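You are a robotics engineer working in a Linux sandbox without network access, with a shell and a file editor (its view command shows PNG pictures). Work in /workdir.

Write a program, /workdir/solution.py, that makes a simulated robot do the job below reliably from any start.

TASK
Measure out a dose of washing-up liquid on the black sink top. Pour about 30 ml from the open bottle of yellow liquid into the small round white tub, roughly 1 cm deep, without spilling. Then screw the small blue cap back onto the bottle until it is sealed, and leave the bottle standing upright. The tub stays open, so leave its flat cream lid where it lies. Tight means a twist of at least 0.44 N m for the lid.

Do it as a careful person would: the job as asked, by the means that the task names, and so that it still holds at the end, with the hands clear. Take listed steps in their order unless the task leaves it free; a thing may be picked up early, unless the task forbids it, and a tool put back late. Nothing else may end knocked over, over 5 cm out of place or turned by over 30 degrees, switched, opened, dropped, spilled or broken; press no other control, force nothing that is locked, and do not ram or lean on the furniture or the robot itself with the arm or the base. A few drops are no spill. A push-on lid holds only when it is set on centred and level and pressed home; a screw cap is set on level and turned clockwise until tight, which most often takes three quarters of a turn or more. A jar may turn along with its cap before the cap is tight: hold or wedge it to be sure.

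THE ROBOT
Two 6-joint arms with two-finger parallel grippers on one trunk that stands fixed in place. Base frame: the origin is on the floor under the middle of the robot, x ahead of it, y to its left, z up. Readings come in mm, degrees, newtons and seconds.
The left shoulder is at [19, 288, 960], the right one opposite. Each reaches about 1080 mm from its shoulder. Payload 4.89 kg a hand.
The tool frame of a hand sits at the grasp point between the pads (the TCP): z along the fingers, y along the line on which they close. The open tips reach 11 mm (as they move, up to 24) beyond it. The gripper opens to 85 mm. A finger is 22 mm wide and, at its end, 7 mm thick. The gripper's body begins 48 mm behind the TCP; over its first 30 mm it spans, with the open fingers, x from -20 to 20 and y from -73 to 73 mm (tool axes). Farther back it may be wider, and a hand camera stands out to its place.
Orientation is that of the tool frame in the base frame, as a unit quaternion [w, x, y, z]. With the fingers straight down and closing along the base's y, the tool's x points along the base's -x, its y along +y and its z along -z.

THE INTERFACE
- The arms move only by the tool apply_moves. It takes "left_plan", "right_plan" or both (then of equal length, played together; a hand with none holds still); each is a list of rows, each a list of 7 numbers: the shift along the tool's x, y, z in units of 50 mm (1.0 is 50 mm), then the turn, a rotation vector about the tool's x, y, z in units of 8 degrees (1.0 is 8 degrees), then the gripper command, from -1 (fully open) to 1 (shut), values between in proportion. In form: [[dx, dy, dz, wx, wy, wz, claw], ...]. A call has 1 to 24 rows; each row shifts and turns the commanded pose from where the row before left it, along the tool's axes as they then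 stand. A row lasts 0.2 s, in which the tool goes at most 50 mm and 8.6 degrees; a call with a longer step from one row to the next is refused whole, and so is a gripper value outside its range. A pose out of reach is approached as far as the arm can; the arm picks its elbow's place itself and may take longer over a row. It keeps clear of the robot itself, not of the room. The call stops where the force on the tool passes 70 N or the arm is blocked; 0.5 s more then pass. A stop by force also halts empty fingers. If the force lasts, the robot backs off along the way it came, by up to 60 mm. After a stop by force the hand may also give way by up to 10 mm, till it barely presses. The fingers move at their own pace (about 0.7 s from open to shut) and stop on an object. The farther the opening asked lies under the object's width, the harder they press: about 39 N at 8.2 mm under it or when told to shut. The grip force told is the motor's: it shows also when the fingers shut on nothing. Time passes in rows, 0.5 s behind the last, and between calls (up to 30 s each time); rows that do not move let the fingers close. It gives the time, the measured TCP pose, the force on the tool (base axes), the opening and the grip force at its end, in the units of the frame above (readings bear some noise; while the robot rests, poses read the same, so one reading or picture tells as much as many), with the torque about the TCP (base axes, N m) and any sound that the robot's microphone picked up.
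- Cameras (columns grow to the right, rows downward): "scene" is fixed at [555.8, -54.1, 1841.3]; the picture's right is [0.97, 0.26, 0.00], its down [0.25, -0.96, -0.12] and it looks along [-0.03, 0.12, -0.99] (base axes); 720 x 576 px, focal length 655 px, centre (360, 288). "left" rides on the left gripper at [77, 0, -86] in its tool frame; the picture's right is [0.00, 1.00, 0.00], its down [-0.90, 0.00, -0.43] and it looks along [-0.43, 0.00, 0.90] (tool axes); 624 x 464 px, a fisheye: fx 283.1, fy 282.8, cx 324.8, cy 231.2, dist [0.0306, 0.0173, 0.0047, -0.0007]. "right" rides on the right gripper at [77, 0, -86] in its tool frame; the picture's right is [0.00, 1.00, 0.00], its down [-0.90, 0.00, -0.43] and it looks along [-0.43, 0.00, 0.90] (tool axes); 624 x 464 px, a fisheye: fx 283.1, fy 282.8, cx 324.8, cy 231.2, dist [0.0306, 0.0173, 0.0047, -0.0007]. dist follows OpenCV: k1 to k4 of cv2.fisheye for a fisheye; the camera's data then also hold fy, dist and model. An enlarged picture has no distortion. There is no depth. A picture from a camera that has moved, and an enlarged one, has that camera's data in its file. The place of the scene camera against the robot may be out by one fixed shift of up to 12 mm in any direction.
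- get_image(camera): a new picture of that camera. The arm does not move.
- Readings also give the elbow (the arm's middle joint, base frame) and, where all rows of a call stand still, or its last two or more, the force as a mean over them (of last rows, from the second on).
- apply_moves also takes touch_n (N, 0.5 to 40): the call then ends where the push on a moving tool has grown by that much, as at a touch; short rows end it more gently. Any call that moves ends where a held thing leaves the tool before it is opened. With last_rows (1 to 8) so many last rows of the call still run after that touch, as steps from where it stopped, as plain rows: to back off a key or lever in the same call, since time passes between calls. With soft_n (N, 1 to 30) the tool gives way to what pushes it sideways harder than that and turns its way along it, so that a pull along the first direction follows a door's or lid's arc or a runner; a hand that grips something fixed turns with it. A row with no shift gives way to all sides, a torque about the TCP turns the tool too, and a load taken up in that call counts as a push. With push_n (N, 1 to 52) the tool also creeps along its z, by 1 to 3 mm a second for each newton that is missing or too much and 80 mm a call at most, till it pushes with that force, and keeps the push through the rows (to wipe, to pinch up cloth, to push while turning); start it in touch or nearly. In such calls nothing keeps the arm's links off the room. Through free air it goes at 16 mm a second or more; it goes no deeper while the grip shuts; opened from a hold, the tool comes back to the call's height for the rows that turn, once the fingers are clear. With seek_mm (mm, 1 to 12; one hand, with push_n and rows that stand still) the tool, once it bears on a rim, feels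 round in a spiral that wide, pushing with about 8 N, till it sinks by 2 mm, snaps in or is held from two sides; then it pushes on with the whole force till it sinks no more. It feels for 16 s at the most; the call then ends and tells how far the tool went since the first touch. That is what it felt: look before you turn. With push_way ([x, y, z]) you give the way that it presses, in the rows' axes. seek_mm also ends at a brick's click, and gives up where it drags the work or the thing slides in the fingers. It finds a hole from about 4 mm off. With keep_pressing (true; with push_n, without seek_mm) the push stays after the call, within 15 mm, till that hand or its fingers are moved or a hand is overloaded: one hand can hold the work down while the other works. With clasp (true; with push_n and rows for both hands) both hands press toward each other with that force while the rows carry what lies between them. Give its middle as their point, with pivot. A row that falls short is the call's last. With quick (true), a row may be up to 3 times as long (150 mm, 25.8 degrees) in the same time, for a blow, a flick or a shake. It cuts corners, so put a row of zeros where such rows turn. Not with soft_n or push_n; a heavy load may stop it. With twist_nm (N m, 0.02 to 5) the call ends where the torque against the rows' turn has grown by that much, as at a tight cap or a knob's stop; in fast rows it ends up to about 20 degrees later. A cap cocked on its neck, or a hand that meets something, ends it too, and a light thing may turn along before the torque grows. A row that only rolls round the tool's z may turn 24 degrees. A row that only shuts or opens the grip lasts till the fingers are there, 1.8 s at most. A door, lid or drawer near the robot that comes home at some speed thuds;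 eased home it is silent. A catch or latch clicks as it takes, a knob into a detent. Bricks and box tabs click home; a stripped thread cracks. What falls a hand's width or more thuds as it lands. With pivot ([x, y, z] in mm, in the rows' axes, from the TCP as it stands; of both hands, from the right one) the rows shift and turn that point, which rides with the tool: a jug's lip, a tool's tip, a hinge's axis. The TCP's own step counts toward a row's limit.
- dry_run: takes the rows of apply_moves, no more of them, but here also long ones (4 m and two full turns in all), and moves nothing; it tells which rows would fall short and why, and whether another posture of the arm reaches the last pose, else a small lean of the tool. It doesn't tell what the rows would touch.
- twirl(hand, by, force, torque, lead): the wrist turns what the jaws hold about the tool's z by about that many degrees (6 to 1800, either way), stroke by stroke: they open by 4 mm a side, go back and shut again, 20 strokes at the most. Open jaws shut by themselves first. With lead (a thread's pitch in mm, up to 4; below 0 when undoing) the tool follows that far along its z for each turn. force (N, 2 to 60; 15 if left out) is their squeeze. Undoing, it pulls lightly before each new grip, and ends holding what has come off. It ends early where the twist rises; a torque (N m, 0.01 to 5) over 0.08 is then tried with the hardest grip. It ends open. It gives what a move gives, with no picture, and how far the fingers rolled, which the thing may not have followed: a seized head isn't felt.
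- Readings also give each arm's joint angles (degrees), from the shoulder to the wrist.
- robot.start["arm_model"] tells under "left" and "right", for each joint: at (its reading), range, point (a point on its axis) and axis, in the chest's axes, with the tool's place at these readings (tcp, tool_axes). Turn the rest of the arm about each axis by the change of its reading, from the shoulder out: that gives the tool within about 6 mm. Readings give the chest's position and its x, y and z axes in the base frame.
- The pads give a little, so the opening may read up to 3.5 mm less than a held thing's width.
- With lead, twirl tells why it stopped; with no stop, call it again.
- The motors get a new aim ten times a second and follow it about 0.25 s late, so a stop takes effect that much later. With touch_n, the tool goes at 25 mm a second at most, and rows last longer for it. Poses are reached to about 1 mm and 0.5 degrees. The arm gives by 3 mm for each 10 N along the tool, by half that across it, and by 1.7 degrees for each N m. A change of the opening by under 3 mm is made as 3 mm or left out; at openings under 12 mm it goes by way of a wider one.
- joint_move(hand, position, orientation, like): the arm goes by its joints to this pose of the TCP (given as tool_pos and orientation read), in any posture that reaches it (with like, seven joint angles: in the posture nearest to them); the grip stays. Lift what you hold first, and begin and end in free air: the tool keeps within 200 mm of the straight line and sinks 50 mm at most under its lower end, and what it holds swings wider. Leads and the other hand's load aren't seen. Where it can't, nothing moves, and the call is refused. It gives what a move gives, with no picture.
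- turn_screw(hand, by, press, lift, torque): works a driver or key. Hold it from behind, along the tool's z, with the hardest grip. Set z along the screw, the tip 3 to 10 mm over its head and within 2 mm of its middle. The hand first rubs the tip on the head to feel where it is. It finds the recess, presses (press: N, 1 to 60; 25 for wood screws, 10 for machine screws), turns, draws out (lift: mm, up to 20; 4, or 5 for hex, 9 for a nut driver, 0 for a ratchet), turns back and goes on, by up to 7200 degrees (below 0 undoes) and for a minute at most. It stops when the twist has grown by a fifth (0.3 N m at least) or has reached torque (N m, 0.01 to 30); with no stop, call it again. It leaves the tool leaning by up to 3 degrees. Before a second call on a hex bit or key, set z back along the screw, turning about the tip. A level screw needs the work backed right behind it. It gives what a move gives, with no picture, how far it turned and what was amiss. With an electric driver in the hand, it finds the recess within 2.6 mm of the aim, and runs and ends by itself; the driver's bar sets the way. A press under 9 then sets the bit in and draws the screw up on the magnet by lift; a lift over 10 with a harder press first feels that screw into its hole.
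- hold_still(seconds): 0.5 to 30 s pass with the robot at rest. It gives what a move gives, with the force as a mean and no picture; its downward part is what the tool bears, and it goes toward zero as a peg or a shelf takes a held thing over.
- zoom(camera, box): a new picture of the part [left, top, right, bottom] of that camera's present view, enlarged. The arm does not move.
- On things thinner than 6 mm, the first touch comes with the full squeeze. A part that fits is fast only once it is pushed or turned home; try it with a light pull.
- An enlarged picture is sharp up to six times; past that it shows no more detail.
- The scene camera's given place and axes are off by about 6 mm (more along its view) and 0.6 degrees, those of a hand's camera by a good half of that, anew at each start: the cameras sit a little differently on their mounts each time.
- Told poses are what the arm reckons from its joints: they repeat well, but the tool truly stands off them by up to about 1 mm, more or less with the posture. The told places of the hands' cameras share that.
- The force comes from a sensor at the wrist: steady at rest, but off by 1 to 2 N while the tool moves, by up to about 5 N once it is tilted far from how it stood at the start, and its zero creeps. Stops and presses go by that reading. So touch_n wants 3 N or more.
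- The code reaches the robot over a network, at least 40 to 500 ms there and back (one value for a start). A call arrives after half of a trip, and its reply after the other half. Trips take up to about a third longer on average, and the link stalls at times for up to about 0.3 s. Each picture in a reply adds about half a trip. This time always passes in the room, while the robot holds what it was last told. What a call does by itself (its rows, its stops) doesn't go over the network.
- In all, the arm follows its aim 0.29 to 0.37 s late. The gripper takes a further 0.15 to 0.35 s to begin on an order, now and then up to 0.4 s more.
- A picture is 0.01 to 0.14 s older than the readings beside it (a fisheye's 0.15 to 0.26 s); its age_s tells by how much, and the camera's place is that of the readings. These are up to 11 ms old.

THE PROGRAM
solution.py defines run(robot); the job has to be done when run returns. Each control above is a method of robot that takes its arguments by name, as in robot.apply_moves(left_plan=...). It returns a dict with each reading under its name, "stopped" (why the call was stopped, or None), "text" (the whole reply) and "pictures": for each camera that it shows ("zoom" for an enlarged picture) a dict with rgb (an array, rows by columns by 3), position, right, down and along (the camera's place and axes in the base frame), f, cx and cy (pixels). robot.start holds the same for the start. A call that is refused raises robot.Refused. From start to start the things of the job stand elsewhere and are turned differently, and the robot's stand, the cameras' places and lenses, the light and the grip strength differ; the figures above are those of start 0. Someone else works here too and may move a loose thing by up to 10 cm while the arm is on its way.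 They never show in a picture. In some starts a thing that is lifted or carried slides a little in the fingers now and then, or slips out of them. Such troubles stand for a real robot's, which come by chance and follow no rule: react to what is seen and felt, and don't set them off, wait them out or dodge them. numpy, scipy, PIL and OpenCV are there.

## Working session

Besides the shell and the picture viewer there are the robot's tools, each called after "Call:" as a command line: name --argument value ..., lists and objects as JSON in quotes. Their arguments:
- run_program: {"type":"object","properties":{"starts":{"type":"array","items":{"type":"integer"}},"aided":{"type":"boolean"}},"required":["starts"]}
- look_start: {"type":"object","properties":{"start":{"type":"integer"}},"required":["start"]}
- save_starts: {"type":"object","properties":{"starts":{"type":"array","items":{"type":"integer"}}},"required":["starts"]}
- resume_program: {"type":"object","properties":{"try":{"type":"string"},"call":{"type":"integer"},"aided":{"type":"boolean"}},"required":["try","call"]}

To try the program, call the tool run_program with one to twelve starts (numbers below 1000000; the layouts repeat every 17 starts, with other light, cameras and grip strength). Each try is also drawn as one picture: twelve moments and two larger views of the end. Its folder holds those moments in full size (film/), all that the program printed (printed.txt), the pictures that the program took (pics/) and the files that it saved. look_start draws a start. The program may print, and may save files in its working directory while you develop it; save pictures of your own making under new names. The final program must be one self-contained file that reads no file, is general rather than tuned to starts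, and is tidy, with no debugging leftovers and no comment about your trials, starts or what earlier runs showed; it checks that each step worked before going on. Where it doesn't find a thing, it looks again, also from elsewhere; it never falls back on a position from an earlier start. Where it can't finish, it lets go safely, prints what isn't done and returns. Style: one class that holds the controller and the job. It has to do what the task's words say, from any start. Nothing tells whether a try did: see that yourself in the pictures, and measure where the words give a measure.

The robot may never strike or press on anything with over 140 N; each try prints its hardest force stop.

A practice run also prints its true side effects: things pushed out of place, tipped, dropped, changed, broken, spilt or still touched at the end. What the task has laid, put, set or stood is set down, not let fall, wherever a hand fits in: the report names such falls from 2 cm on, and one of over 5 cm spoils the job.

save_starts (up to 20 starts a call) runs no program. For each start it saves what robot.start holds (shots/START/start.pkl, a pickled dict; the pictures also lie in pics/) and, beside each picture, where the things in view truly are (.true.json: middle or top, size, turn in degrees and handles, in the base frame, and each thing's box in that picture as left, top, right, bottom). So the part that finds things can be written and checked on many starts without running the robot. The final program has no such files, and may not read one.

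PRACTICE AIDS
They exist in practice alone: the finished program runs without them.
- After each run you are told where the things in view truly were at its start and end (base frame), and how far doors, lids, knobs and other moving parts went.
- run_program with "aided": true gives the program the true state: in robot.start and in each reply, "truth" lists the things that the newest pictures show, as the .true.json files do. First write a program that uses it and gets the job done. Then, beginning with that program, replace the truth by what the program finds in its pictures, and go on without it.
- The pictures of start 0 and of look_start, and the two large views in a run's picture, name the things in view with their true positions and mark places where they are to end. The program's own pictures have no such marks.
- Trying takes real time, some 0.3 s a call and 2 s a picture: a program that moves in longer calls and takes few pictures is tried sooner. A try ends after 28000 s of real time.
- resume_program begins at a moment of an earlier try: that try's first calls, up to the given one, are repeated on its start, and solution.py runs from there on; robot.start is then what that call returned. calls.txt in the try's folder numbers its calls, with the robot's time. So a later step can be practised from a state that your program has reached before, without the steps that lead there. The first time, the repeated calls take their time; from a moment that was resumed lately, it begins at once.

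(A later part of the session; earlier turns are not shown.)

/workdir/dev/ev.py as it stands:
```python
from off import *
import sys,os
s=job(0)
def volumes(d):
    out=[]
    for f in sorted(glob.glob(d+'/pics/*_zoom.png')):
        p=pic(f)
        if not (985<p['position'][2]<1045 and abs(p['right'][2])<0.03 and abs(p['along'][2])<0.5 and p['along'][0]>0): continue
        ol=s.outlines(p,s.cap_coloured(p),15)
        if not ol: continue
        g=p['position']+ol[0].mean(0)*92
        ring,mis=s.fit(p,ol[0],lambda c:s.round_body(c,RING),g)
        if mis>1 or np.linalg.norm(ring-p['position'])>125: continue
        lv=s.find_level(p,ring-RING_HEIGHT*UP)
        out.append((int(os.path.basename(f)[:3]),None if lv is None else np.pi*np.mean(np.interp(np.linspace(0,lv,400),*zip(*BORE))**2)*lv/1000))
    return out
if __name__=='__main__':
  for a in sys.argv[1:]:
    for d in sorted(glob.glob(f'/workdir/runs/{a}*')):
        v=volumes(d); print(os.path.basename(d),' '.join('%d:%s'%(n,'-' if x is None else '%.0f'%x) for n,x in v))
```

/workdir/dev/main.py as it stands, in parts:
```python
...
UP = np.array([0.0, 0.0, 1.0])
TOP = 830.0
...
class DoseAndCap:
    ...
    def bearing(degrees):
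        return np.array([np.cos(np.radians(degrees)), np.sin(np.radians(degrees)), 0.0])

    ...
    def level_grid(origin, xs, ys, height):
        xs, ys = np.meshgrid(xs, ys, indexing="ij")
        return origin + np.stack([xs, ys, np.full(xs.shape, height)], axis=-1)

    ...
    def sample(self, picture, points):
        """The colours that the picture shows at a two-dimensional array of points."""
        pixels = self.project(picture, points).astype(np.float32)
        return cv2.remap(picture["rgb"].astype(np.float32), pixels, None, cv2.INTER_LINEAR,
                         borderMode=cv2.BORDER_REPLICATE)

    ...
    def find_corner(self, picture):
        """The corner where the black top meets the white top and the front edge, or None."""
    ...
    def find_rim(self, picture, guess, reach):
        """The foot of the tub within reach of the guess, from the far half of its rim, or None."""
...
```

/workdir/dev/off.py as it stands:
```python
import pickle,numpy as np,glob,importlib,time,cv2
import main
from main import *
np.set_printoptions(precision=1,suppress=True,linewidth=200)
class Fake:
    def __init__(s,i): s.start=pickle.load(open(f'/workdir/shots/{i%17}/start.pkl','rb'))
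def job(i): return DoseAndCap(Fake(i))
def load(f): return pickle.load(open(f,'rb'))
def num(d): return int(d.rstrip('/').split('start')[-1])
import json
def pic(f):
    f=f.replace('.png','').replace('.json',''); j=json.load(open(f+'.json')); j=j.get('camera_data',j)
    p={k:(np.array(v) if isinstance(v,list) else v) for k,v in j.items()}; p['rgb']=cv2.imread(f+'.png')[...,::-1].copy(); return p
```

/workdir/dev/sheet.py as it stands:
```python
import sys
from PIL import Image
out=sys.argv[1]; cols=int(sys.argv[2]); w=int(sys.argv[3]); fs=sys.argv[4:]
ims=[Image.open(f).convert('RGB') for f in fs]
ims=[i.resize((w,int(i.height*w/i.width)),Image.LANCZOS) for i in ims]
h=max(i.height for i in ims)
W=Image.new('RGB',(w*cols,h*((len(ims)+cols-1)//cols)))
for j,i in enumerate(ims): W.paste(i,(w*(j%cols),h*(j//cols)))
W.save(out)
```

Call:
run_program --starts '[101,102,103]'

```text
start 101: the program ran to its end; ended at 103 s after 69 calls; force stops 0; side effects: spilled 13 ml or g; tub/cap was pushed out of place; something was spilt; picture: runs/028_start101/film.png
truly, at the start (base frame, mm): detergent bottle middle [606.0, 82.0, 934.0], turned 153.0 degrees; food tub middle [466.0, -69.0, 844.0], turned -126.0 degrees; air fryer timer dial middle [698.0, 347.0, 1066.0], turned to 0.0 degrees (shut 0.0, open 270.0); silicone spoon middle [500.0, 448.0, 965.0], turned -90.0 degrees; silicone spoon middle [453.0, 495.0, 966.0], turned 180.0 degrees; air fryer temperature dial middle [698.0, 437.0, 1066.0], turned to 0.0 degrees (shut 0.0, open 270.0); silicone spoon middle [547.0, 495.0, 965.0], turned 0.0 degrees; squashed roll of baking paper middle [780.0, 440.0, 1176.0], turned -90.0 degrees; lid middle [520.0, 220.0, 838.0], turned -90.0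 degrees; white cloth middle [495.0, 649.0, 1264.0], its own corners [[398.0, 654.0, 955.0], [592.0, 645.0, 947.0], [603.0, 666.0, 1160.0], [396.0, 656.0, 1156.0]], 3% lying open; silicone spoon middle [500.0, 541.0, 961.0], turned 89.0 degrees
truly, at the end (base frame, mm): detergent bottle middle [620.0, 128.0, 934.0], turned 152.0 degrees; food tub middle [466.0, -69.0, 844.0], turned -126.0 degrees; lid middle [520.0, 220.0, 838.0], turned -90.0 degrees; silicone spoon middle [500.0, 448.0, 965.0], turned -90.0 degrees; lid middle [778.0, -111.0, 835.0], turned -164.0 degrees; air fryer timer dial middle [698.0, 347.0, 1066.0], turned to 0.0 degrees (shut 0.0, open 270.0); soap dispenser pump middle [870.0, 29.0, 988.0], slid to -0.0 (shut 0.0, open 13.0); soap dispenser middle [870.0, 19.0, 898.0], turned -90.0 degrees; silicone spoon middle [453.0, 495.0, 966.0], turned 180.0 degrees; air fryer basket middle [754.0, 392.0, 922.0], slid to 0.0 (shut 0.0, open 145.0); silicone spoon middle [547.0, 495.0, 965.0], turned 0.0 degrees; white cloth middle [495.0, 649.0, 1264.0], its own corners [[398.0, 654.0, 955.0], [592.0, 645.0, 947.0], [603.0, 666.0, 1160.0], [396.0, 656.0, 1156.0]], 3% lying open; air fryer temperature dial middle [698.0, 437.0, 1066.0], turned to 0.0 degrees (shut 0.0, open 270.0); silicone spoon middle [500.0, 541.0, 961.0], turned 89.0 degrees; sponge middle [878.0, -131.0, 850.0]; utensil pot middle [500.0, 495.0, 898.0], turned -90.0 degrees
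truly, parts that move: air fryer timer dial turns from 0 (shut) to 270 (open) degrees: 0 at the start, 0 to 0 on the way, 0 at the end; air fryer temperature dial turns from 0 (shut) to 270 (open) degrees: 0 at the start, 0 to 0 on the way, 0 at the end; soap dispenser pump slides from 0 (shut) to 13 (open) mm: -0 at the start, -0 to -0 on the way, -0 at the end; air fryer basket slides from 0 (shut) to 145 (open) mm: 0 at the start, 0 to 0 on the way, 0 at the end; kitchen tap lever turns from 0 (shut) to 90 (open) degrees: 0 at the start, 0 to 0 on the way, 0 at the end
Not done: pour the dose; screw the cap on; leave the bottle standing, because the tub is not seen under the bottle's lip.
survey('bottle', 'tub') V317.1 hd30 w-7.5 w4.6 w- hd30 w- survey('tub',)FAIL
real 342

start 102: the program ran to its end; ended at 188 s after 106 calls; force stops 0; side effects: none; picture: runs/028_start102/film.png
truly, at the start (base frame, mm): detergent bottle middle [511.0, -14.0, 934.0], turned -40.0 degrees; food tub middle [714.0, -98.0, 844.0], turned -94.0 degrees; air fryer timer dial middle [748.0, 347.0, 1066.0], turned to 0.0 degrees (shut 0.0, open 270.0); air fryer temperature dial middle [748.0, 437.0, 1066.0], turned to 0.0 degrees (shut 0.0, open 270.0); silicone spoon middle [550.0, 448.0, 965.0], turned -90.0 degrees; squashed roll of baking paper middle [830.0, 440.0, 1176.0], turned -90.0 degrees; silicone spoon middle [597.0, 495.0, 965.0], turned 0.0 degrees; silicone spoon middle [503.0, 495.0, 966.0], turned 180.0 degrees; lid middle [570.0, 220.0, 838.0], turned -90.0 degrees; silicone spoon middle [550.0, 541.0, 961.0], turned 89.0 degrees; air fryer basket middle [804.0, 392.0, 922.0], slid to 0.0 (shut 0.0, open 145.0); utensil pot middle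 [550.0, 495.0, 898.0], turned -90.0 degrees; white cloth middle [545.0, 649.0, 1264.0], its own corners [[448.0, 654.0, 955.0], [642.0, 645.0, 947.0], [653.0, 666.0, 1160.0], [446.0, 656.0, 1156.0]], 3% lying open
truly, at the end (base frame, mm): detergent bottle middle [646.0, 11.0, 934.0], turned -34.0 degrees; food tub middle [714.0, -98.0, 844.0], turned -93.0 degrees; lid middle [646.0, 11.0, 1034.0], turned 11.0 degrees; lid middle [770.0, 0.0, 835.0], turned -90.0 degrees; silicone spoon middle [550.0, 448.0, 965.0], turned -90.0 degrees; silicone spoon middle [503.0, 495.0, 966.0], turned 180.0 degrees; soap dispenser pump middle [920.0, -76.0, 988.0], slid to -0.0 (shut 0.0, open 13.0); kitchen tap lever middle [900.0, -219.0, 1029.0], turned to 0.0 degrees (shut 0.0, open 90.0); white cloth middle [545.0, 649.0, 1264.0], its own corners [[448.0, 654.0, 955.0], [642.0, 645.0, 947.0], [653.0, 666.0, 1160.0], [446.0, 656.0, 1156.0]], 3% lying open; silicone spoon middle [597.0, 495.0, 965.0], turned 0.0 degrees; air fryer timer dial middle [748.0, 347.0, 1066.0], turned to 0.0 degrees (shut 0.0, open 270.0); silicone spoon middle [550.0, 541.0, 961.0], turned 89.0 degrees; soap dispenser middle [920.0, -86.0, 898.0], turned -90.0 degrees; air fryer temperature dial middle [748.0, 437.0, 1066.0], turned to 0.0 degrees (shut 0.0, open 270.0); utensil pot middle [550.0, 495.0, 898.0], turned -90.0 degrees
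truly, parts that move: air fryer timer dial turns from 0 (shut) to 270 (open) degrees: 0 at the start, 0 to 0 on the way, 0 at the end; air fryer temperature dial turns from 0 (shut) to 270 (open) degrees: 0 at the start, 0 to 0 on the way, 0 at the end; air fryer basket slides from 0 (shut) to 145 (open) mm: 0 at the start, 0 to 0 on the way, 0 at the end; kitchen tap lever turns from 0 (shut) to 90 (open) degrees: 0 at the start, 0 to 0 on the way, 0 at the end; soap dispenser pump slides from 0 (shut) to 13 (open) mm: -0 at the start, -0 to -0 on the way, -0 at the end
Poured about 29 ml into the tub.
The dose is in the tub, and the closed bottle stands upright.
survey('bottle', 'tub') V386.6 hd20 w-8.2 w13.1 w18.8 w29.5 regrip#57 cap([570.8 219.7 838. ],[0. 0. 1.]) seatTrue h15.3 screwTrue h12.4 h12.4
real 508

start 103: the program ran to its end; ended at 201 s after 108 calls; force stops 0; side effects: none; picture: runs/028_start103/film.png
truly, at the start (base frame, mm): detergent bottle middle [695.0, 47.0, 934.0], turned 107.0 degrees; food tub middle [566.0, -158.0, 844.0], turned 0.0 degrees; silicone spoon middle [600.0, 398.0, 965.0], turned -90.0 degrees; air fryer timer dial middle [798.0, 297.0, 1066.0], turned to 0.0 degrees (shut 0.0, open 270.0); silicone spoon middle [553.0, 445.0, 966.0], turned 180.0 degrees; silicone spoon middle [647.0, 445.0, 965.0], turned 0.0 degrees; air fryer temperature dial middle [798.0, 387.0, 1066.0], turned to 0.0 degrees (shut 0.0, open 270.0); lid middle [620.0, 170.0, 838.0], turned -90.0 degrees; silicone spoon middle [600.0, 490.0, 961.0], turned 89.0 degrees; squashed roll of baking paper middle [880.0, 390.0, 1176.0], turned -90.0 degrees; white cloth middle [595.0, 599.0, 1264.0], its own corners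 [[498.0, 604.0, 955.0], [692.0, 595.0, 947.0], [703.0, 615.0, 1160.0], [496.0, 605.0, 1156.0]], 3% lying open; utensil pot middle [600.0, 445.0, 898.0], turned -90.0 degrees
truly, at the end (base frame, mm): detergent bottle middle [694.0, -38.0, 934.0], turned 116.0 degrees; food tub middle [566.0, -158.0, 844.0], turned 0.0 degrees; lid middle [694.0, -38.0, 1034.0], turned 8.0 degrees; silicone spoon middle [553.0, 445.0, 966.0], turned 180.0 degrees; lid middle [820.0, -50.0, 835.0], turned -90.0 degrees; silicone spoon middle [600.0, 398.0, 965.0], turned -90.0 degrees; soap dispenser pump middle [970.0, -117.0, 988.0], slid to -0.0 (shut 0.0, open 13.0); white cloth middle [595.0, 599.0, 1264.0], its own corners [[498.0, 604.0, 955.0], [692.0, 595.0, 947.0], [703.0, 615.0, 1160.0], [496.0, 605.0, 1156.0]], 3% lying open; kitchen tap lever middle [950.0, -269.0, 1029.0], turned to 0.0 degrees (shut 0.0, open 90.0); silicone spoon middle [600.0, 490.0, 961.0], turned 89.0 degrees; silicone spoon middle [647.0, 445.0, 965.0], turned 0.0 degrees; soap dispenser middle [970.0, -127.0, 898.0], turned -90.0 degrees; air fryer timer dial middle [798.0, 297.0, 1066.0], turned to 0.0 degrees (shut 0.0, open 270.0); utensil pot middle [600.0, 445.0, 898.0], turned -90.0 degrees; air fryer temperature dial middle [798.0, 387.0, 1066.0], turned to 0.0 degrees (shut 0.0, open 270.0)
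truly, parts that move: air fryer timer dial turns from 0 (shut) to 270 (open) degrees: 0 at the start, 0 to 0 on the way, 0 at the end; air fryer temperature dial turns from 0 (shut) to 270 (open) degrees: 0 at the start, 0 to 0 on the way, 0 at the end; soap dispenser pump slides from 0 (shut) to 13 (open) mm: -0 at the start, -0 to -0 on the way, -0 at the end; air fryer basket slides from 0 (shut) to 145 (open) mm: 0 at the start, 0 to 0 on the way, 0 at the end; kitchen tap lever turns from 0 (shut) to 90 (open) degrees: 0 at the start, 0 to 0 on the way, 0 at the end
Poured about 30 ml into the tub.
The dose is in the tub, and the closed bottle stands upright.
survey('bottle', 'tub') V396.4 hd0 w-7.5 w8.9 w19.5 w30.2 regrip#68 cap([620.8 169.2 838. ],[0. 0. 1.]) seatTrue h15.5 screwTrue h12.5 h12.5
real 601
```

```bash
cd /workdir/dev; python ev.py 028
```

```text
028_start101 19:318 23:317 27:318 29:317 54:304 56:304 62:304
028_start102 15:386 19:387 23:386 26:387 28:387 61:359 63:359 67:358 70:357
028_start103 26:396 30:396 34:397 36:397 39:396 72:364 74:365 76:364 80:364 84:364
```

View /workdir/runs/028_start101/film.png

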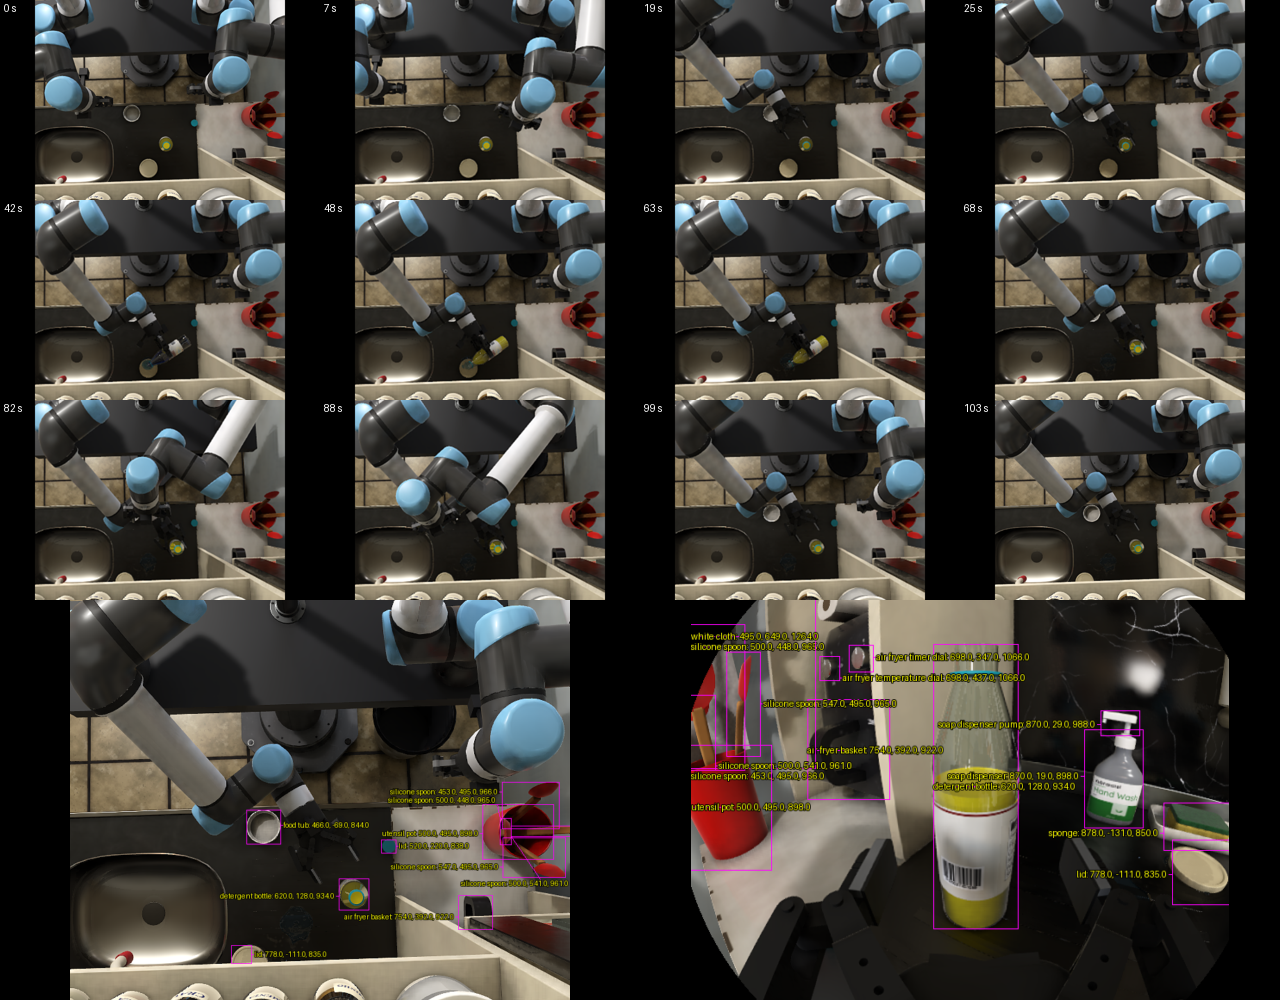

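```bash
cd /workdir/dev; P=../runs/028_start101/pics; ls $P | grep png | tr '\n' ' '; python sheet.py ../pics/a.png 3 500 $(ls $P/*_left.png | sed -n 2,2p) $(ls $P/*_right.png | sed -n 2,6p) $(ls $P/*_left.png | sed -n 3,3p); python -c "
from off import *
n,d,x=load('../runs/028_start101/ck_taken.pkl'); print(d['corner'],d['places'],d['held'],d['camera_error'])"
```

```text
000_left.png 000_right.png 000_scene.png 004_left.png 008_left.png 014_zoom.png 017_zoom.png 019_zoom.png 023_zoom.png 024_zoom.png 027_zoom.png 029_zoom.png 032_zoom.png 033_right.png 040_zoom.png 041_right.png 048_zoom.png 049_right.png 054_zoom.png 056_zoom.png 059_zoom.png 060_right.png 062_zoom.png 066_left.png 069_left.png 073_left.png 076_left.png [420. 230. 830.] {'lid': array([717.1,  -0.8, 830. ]), 'cap': array([518.6, 218.3, 830. ]), 'tub': array([704.,  10., 830.])} [85.4  0.  -4.8] {'left': array([0., 0., 0.]), 'right': array([-1.5, -4.3,  0. ])}
```

View /workdir/pics/a.png

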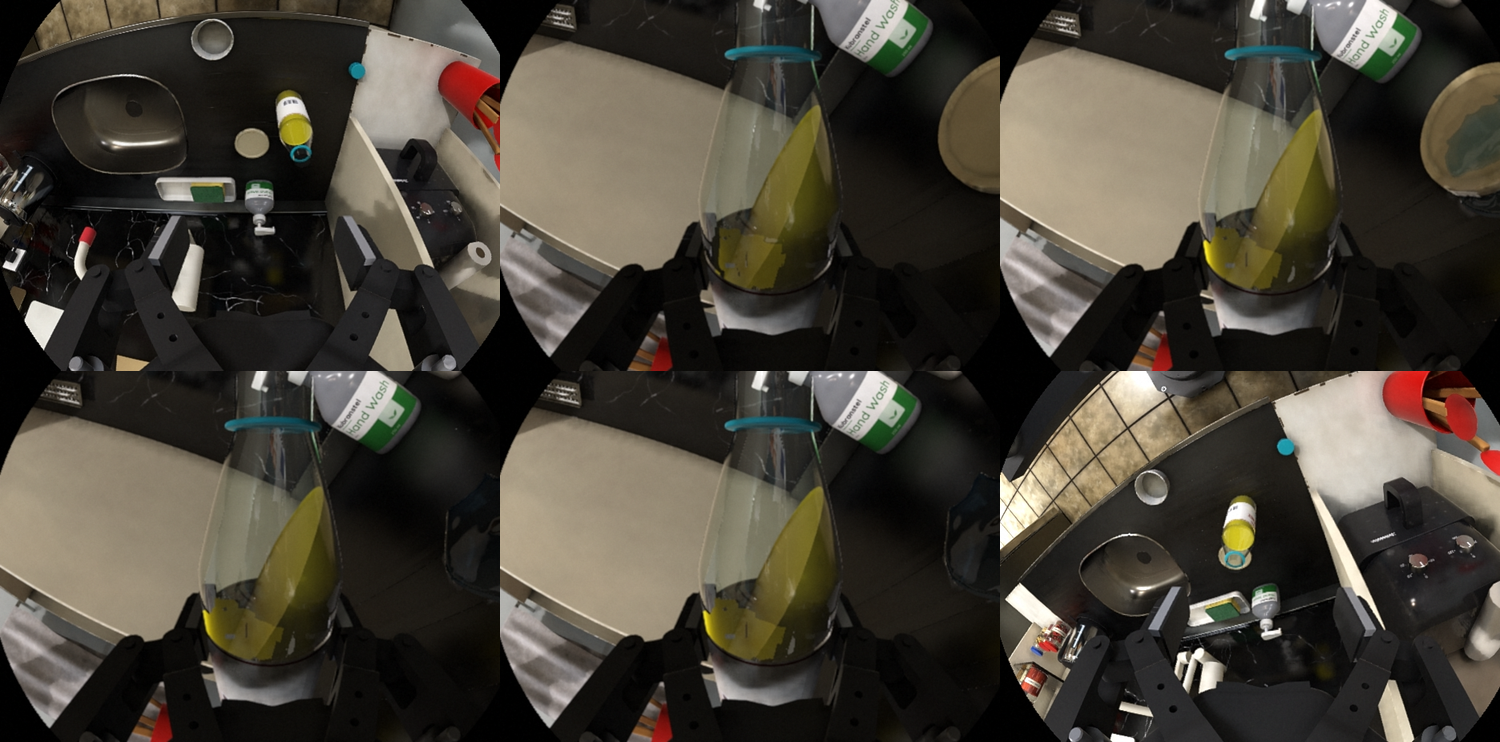

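Call:
save_starts --starts '[34,35,36,37,38,39,40,41,42,43,44,45,46,47,48,49,50,51,52,53]'

```text
shots/34: start.pkl, pics/000_scene.true.json, pics/000_right.true.json, pics/000_left.true.json
shots/35: start.pkl, pics/000_scene.true.json, pics/000_right.true.json, pics/000_left.true.json
shots/36: start.pkl, pics/000_scene.true.json, pics/000_right.true.json, pics/000_left.true.json
shots/37: start.pkl, pics/000_scene.true.json, pics/000_right.true.json, pics/000_left.true.json
shots/38: start.pkl, pics/000_scene.true.json, pics/000_right.true.json, pics/000_left.true.json
shots/39: start.pkl, pics/000_scene.true.json, pics/000_right.true.json, pics/000_left.true.json
shots/40: start.pkl, pics/000_scene.true.json, pics/000_right.true.json, pics/000_left.true.json
shots/41: start.pkl, pics/000_scene.true.json, pics/000_right.true.json, pics/000_left.true.json
shots/42: start.pkl, pics/000_scene.true.json, pics/000_right.true.json, pics/000_left.true.json
shots/43: start.pkl, pics/000_scene.true.json, pics/000_right.true.json, pics/000_left.true.json
shots/44: start.pkl, pics/000_scene.true.json, pics/000_right.true.json, pics/000_left.true.json
shots/45: start.pkl, pics/000_scene.true.json, pics/000_right.true.json, pics/000_left.true.json
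shots/46: start.pkl, pics/000_scene.true.json, pics/000_right.true.json, pics/000_left.true.json
shots/47: start.pkl, pics/000_scene.true.json, pics/000_right.true.json, pics/000_left.true.json
shots/48: start.pkl, pics/000_scene.true.json, pics/000_right.true.json, pics/000_left.true.json
shots/49: start.pkl, pics/000_scene.true.json, pics/000_right.true.json, pics/000_left.true.json
shots/50: start.pkl, pics/000_scene.true.json, pics/000_right.true.json, pics/000_left.true.json
shots/51: start.pkl, pics/000_scene.true.json, pics/000_right.true.json, pics/000_left.true.json
shots/52: start.pkl, pics/000_scene.true.json, pics/000_right.true.json, pics/000_left.true.json
shots/53: start.pkl, pics/000_scene.true.json, pics/000_right.true.json, pics/000_left.true.json
```

```bash
cd /workdir/dev; cat > t22.py <<'E'
from off import *
s=job(16); P='../runs/028_start101/pics/'
p=pic(P+'004_left'); s.corner=s.find_corner(p); print(s.corner)
def discs(s,picture,show=False):
    def yellowness(colours): return np.median((colours[..., 0] - colours[..., 2]) / (colours.mean(axis=-1) + 1.0))
    def around(radius): return np.array([np.roll(light, np.round(s.bearing(angle)[:2] * radius / 3).astype(int), (0, 1)) for angle in range(0, 360, 20)])
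    white = yellowness(s.sample(picture, s.level_grid(s.corner, range(20, 180, 5), range(20, 150, 5), 0)))
    grid = s.level_grid(s.corner, np.arange(-60, 460, 3), np.arange(-620, 60, 3), 20)
    colours = s.sample(picture, grid); light = np.log(colours.mean(axis=2) + 12.0)
    score = cv2.blur(np.quantile(around(30.0) - around(56.0), 0.3, axis=0), (3, 3))
    for _ in range(5):
        sc=score.max()
        if sc < 0.4: break
        middle = grid[np.unravel_index(np.argmax(score), score.shape)]
        away = np.linalg.norm(grid - middle, axis=2); score[away < 60] = 0.0
        foot = s.find_rim(picture, middle - 20 * UP, 16)
        print(middle,'%.2f'%sc,foot,'cream %.2f hollow %.2f'%(yellowness(colours[away < 30]) - white,np.percentile(light[away < 40], 85) - np.median(light[away < 18])),'white %.2f'%white)
    return colours
if __name__=='__main__':
    ims=[discs(s,pic(P+n)) for n in('004_left','008_left')]
    cv2.imwrite('../pics/a.png',cv2.resize(np.hstack(ims),None,fx=2.5,fy=2.5)[...,::-1])
E
python t22.py
```

```text
[420. 230. 830.]
[711.   0. 850.] 1.62 [705.   0. 830.] cream 0.21 hollow 0.01 white 0.11
[672. 105. 850.] 1.07 [675. 101. 830.] cream 1.10 hollow 0.05 white 0.11
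[465. 255. 850.] 0.88 None cream -0.02 hollow 0.00 white 0.11
[852.  15. 850.] 0.86 None cream -0.13 hollow 0.15 white 0.11
[615.  84. 850.] 0.70 None cream -0.07 hollow -0.02 white 0.11
[714.   6. 850.] 1.12 [704.  10. 830.] cream -0.15 hollow 0.12 white 0.11
[618.  72. 850.] 1.02 None cream -0.01 hollow 0.15 white 0.11
[471. -69. 850.] 0.82 [464. -65. 830.] cream 0.04 hollow 0.33 white 0.11
[366.  18. 850.] 0.62 None cream 0.24 hollow 0.20 white 0.11
[846. 261. 850.] 0.59 None cream 0.04 hollow 0.00 white 0.11[ WARN:0@0.476] global loadsave.cpp:1063 imwrite_ Unsupported depth image for selected encoder is fallbacked to CV_8U.
```

View /workdir/pics/a.png

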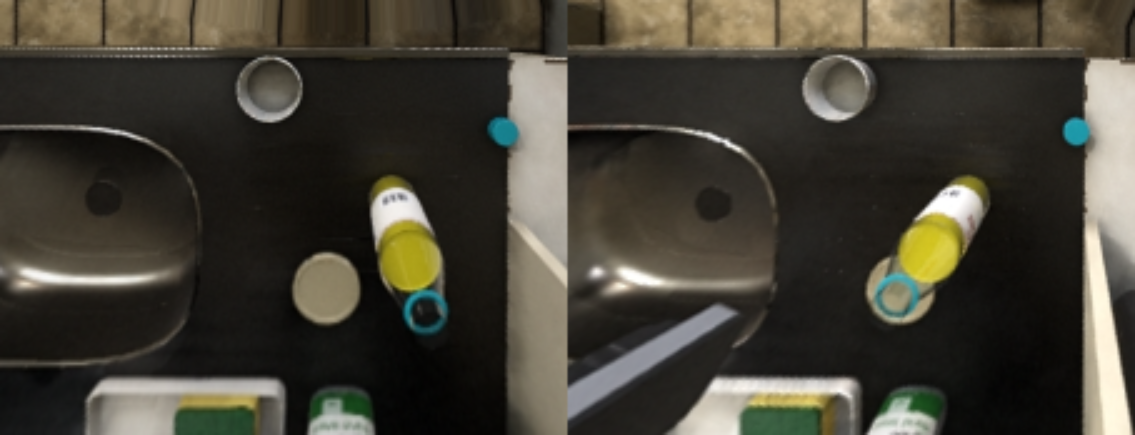

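```bash
cd /workdir/dev; cat > ds.py <<'E'
from off import *
import os
def truth(i):
    P={}
    for f in glob.glob(f'/workdir/shots/{i}/pics/*.true.json'):
        j=json.load(open(f)); L=j if isinstance(j,list) else j.get('things',j)
        for t in L:
            n=t['name']
            if n=='lid' and t['size'][0]<40:n='cap'
            P[n]=np.array(t.get('centre',[0,0,0]))
    return P
def layout(i):
    P={}
    for k in range(i%17,60,17):
        if os.path.exists(f'/workdir/shots/{k}'): P={**truth(k),**P}
    if 'cap' not in P: P['cap']=P['lid']+[-200,220,3]
    if 'lid' not in P: P['lid']=P['cap']-[-200,220,3]
    return P
def dataset():
    for i in sorted(int(x) for x in os.listdir('/workdir/shots')):
        P={**layout(i),**truth(i)}
        for cam in ('left','right'): yield f's{i}{cam[0]}',pic(f'/workdir/shots/{i}/pics/000_{cam}'),P
    seen=set()
    for d in sorted(glob.glob('/workdir/runs/0[1-9]*')):
        i=num(d)
        for f in sorted(glob.glob(d+'/pics/00[1-9]_left.png')):
            p=pic(f); key=(i,tuple((p['position']/50).round()))
            if key in seen: continue
            seen.add(key); yield f'r{os.path.basename(d)}_{os.path.basename(f)[:3]}',p,layout(i)
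if __name__=='__main__':
    for i in (0,34,1,35,2,36): P=truth(i); print(i,{k:P[k][:2] for k in ('food tub','detergent bottle') if k in P})
    for i in range(17):
        P=layout(i); o=P['cap']-[94,-9,0]; print(i,*[(P[k]-o)[:2].round() for k in ('food tub','detergent bottle') if k in P],end='; ')
    print(len(list(dataset())))
E
python ds.py
cat > t23.py <<'E'
from ds import *
s=job(0)
def yellowness(c): return np.median((c[...,0]-c[...,2])/(c.mean(axis=-1)+1.))
def cands(p):
    white=yellowness(s.sample(p,s.level_grid(s.corner,range(20,180,5),range(20,150,5),0)))
    grid=s.level_grid(s.corner,np.arange(-60,460,2),np.arange(-620,60,2),27)
    col=s.sample(p,grid); light=np.log(col.mean(axis=2)+12.)
    def around(r): return np.array([np.roll(light,np.round(s.bearing(a)[:2]*r/2).astype(int),(0,1)) for a in range(0,360,15)])
    edge=np.max([around(r) for r in (34,36,38)],axis=0)-np.min([around(r) for r in (44,48,54)],axis=0)
    score=cv2.blur(np.quantile(edge,0.15,axis=0),(3,3)); out=[]
    for _ in range(6):
        sc=score.max()
        if sc<0.3: break
        m=grid[np.unravel_index(np.argmax(score),score.shape)]; away=np.linalg.norm(grid-m,axis=2); score[away<60]=0
        foot=s.find_rim(p,m-27*UP,12)
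        lo,hi=np.percentile(light[away<34],[10,90])
        out.append((m,sc,foot is not None,yellowness(col[away<34])-white,hi-lo,np.percentile(light[away<40],85)-np.median(light[away<18]),np.median(light[away<34])))
    return out
if __name__=='__main__':
    R={'tub':[],'lid':[],'other':[]}
    for name,p,P in dataset():
        s.corner=np.r_[(P['cap']-[94,-9,0])[:2],TOP]
        for c in cands(p):
            k='tub' if np.linalg.norm((c[0]-P['food tub'])[:2])<25 else 'lid' if np.linalg.norm((c[0]-P['lid'])[:2])<30 else 'other'
            b=P['detergent bottle']*[1,1,0]+np.outer(np.arange(830,1040,10),UP); v=b-p['position']; sh=p['position']+v*((857-p['position'][2])/v[:,2])[:,None]
            R[k].append((name,np.linalg.norm(sh-c[0],axis=1).min(),*c))
    pickle.dump(R,open('t23.pkl','wb'))
    for k,L in R.items():
        A=np.array([[r[1],*r[3:]] for r in L],float); A=A[A[:,0]>75]
        print(k,len(L),len(A),'rim found',A[:,2].sum())
        for j,n in ((1,'score'),(3,'cream'),(4,'spread'),(5,'hollow'),(6,'light')): print('   ',n,np.percentile(A[:,j],[0,3,10,50,90,97,100]).round(2).tolist())
E
time python t23.py
```

```text
0 {'food tub': array([714., -98.]), 'detergent bottle': array([511., -13.])}
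34 {'food tub': array([714., -98.]), 'detergent bottle': array([511., -13.])}
1 {'food tub': array([ 566., -158.]), 'detergent bottle': array([695.,  47.])}
35 {'food tub': array([ 566., -158.]), 'detergent bottle': array([695.,  47.])}
2 {'food tub': array([ 517., -193.]), 'detergent bottle': array([511.,  34.])}
36 {'food tub': array([ 517., -193.]), 'detergent bottle': array([511.,  34.])}
0 [ 238. -327.] [  35. -242.]; 1 [  40. -337.] [ 169. -132.]; 2 [  41. -372.] [  35. -145.]; Traceback (most recent call last):
  File "/workdir/dev/ds.py", line 33, in <module>
    P=layout(i); o=P['cap']-[94,-9,0]; print(i,*[(P[k]-o)[:2].round() for k in ('food tub','detergent bottle') if k in P],end='; ')
  File "/workdir/dev/ds.py", line 16, in layout
    if 'cap' not in P: P['cap']=P['lid']+[-200,220,3]
                                ~^^^^^^^
KeyError: 'lid'
Traceback (most recent call last):
  File "/workdir/dev/t23.py", line 21, in <module>
    for name,p,P in dataset():
                    ~~~~~~~^^
  File "/workdir/dev/ds.py", line 21, in dataset
    P={**layout(i),**truth(i)}
         ~~~~~~^^^
  File "/workdir/dev/ds.py", line 16, in layout
    if 'cap' not in P: P['cap']=P['lid']+[-200,220,3]
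                                ~^^^^^^^
KeyError: 'lid'

real	0m0.941s
user	0m1.007s
sys	0m0.100s
```

```bash
cd /workdir/dev; ls; cat ds.py; cat t23.py; wc -l main.py
```

```text
base.py
build.py
ds.py
e1.py
e2.py
e3.py
e4.py
e5.py
e6.py
e7.py
ev.py
geo.py
hook1.py
hook2.py
hook3.py
hook4.py
hook5.py
hook6.py
hook7.py
hook8.py
hook9.py
kin.py
lay.py
main.py
main_v1.py
off.py
p1.py
pk.py
sheet.py
spy.py
t0.py
t1.py
t10.py
t11.py
t12.py
t13.py
t14.py
t15.py
t16.py
t17.py
t18.py
t19.py
t2.py
t20.py
t21.py
t22.py
t23.py
t3.py
t4.py
t5.py
t6.py
t7.py
t8.py
t9.py
from off import *
import os
def truth(i):
    P={}
    for f in glob.glob(f'/workdir/shots/{i}/pics/*.true.json'):
        j=json.load(open(f)); L=j if isinstance(j,list) else j.get('things',j)
        for t in L:
            n=t['name']
            if n=='lid' and t['size'][0]<40:n='cap'
            P[n]=np.array(t.get('centre',[0,0,0]))
    return P
def layout(i):
    P={}
    for k in range(i%17,60,17):
        if os.path.exists(f'/workdir/shots/{k}'): P={**truth(k),**P}
    if 'cap' not in P: P['cap']=P['lid']+[-200,220,3]
    if 'lid' not in P: P['lid']=P['cap']-[-200,220,3]
    return P
def dataset():
    for i in sorted(int(x) for x in os.listdir('/workdir/shots')):
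        P={**layout(i),**truth(i)}
        for cam in ('left','right'): yield f's{i}{cam[0]}',pic(f'/workdir/shots/{i}/pics/000_{cam}'),P
    seen=set()
    for d in sorted(glob.glob('/workdir/runs/0[1-9]*')):
        i=num(d)
        for f in sorted(glob.glob(d+'/pics/00[1-9]_left.png')):
            p=pic(f); key=(i,tuple((p['position']/50).round()))
            if key in seen: continue
            seen.add(key); yield f'r{os.path.basename(d)}_{os.path.basename(f)[:3]}',p,layout(i)
if __name__=='__main__':
    for i in (0,34,1,35,2,36): P=truth(i); print(i,{k:P[k][:2] for k in ('food tub','detergent bottle') if k in P})
    for i in range(17):
        P=layout(i); o=P['cap']-[94,-9,0]; print(i,*[(P[k]-o)[:2].round() for k in ('food tub','detergent bottle') if k in P],end='; ')
    print(len(list(dataset())))
from ds import *
s=job(0)
def yellowness(c): return np.median((c[...,0]-c[...,2])/(c.mean(axis=-1)+1.))
def cands(p):
    white=yellowness(s.sample(p,s.level_grid(s.corner,range(20,180,5),range(20,150,5),0)))
    grid=s.level_grid(s.corner,np.arange(-60,460,2),np.arange(-620,60,2),27)
    col=s.sample(p,grid); light=np.log(col.mean(axis=2)+12.)
    def around(r): return np.array([np.roll(light,np.round(s.bearing(a)[:2]*r/2).astype(int),(0,1)) for a in range(0,360,15)])
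    edge=np.max([around(r) for r in (34,36,38)],axis=0)-np.min([around(r) for r in (44,48,54)],axis=0)
    score=cv2.blur(np.quantile(edge,0.15,axis=0),(3,3)); out=[]
    for _ in range(6):
        sc=score.max()
        if sc<0.3: break
        m=grid[np.unravel_index(np.argmax(score),score.shape)]; away=np.linalg.norm(grid-m,axis=2); score[away<60]=0
        foot=s.find_rim(p,m-27*UP,12)
        lo,hi=np.percentile(light[away<34],[10,90])
        out.append((m,sc,foot is not None,yellowness(col[away<34])-white,hi-lo,np.percentile(light[away<40],85)-np.median(light[away<18]),np.median(light[away<34])))
    return out
if __name__=='__main__':
    R={'tub':[],'lid':[],'other':[]}
    for name,p,P in dataset():
        s.corner=np.r_[(P['cap']-[94,-9,0])[:2],TOP]
        for c in cands(p):
            k='tub' if np.linalg.norm((c[0]-P['food tub'])[:2])<25 else 'lid' if np.linalg.norm((c[0]-P['lid'])[:2])<30 else 'other'
            b=P['detergent bottle']*[1,1,0]+np.outer(np.arange(830,1040,10),UP); v=b-p['position']; sh=p['position']+v*((857-p['position'][2])/v[:,2])[:,None]
            R[k].append((name,np.linalg.norm(sh-c[0],axis=1).min(),*c))
    pickle.dump(R,open('t23.pkl','wb'))
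    for k,L in R.items():
        A=np.array([[r[1],*r[3:]] for r in L],float); A=A[A[:,0]>75]
        print(k,len(L),len(A),'rim found',A[:,2].sum())
        for j,n in ((1,'score'),(3,'cream'),(4,'spread'),(5,'hollow'),(6,'light')): print('   ',n,np.percentile(A[:,j],[0,3,10,50,90,97,100]).round(2).tolist())
1163 main.py
```

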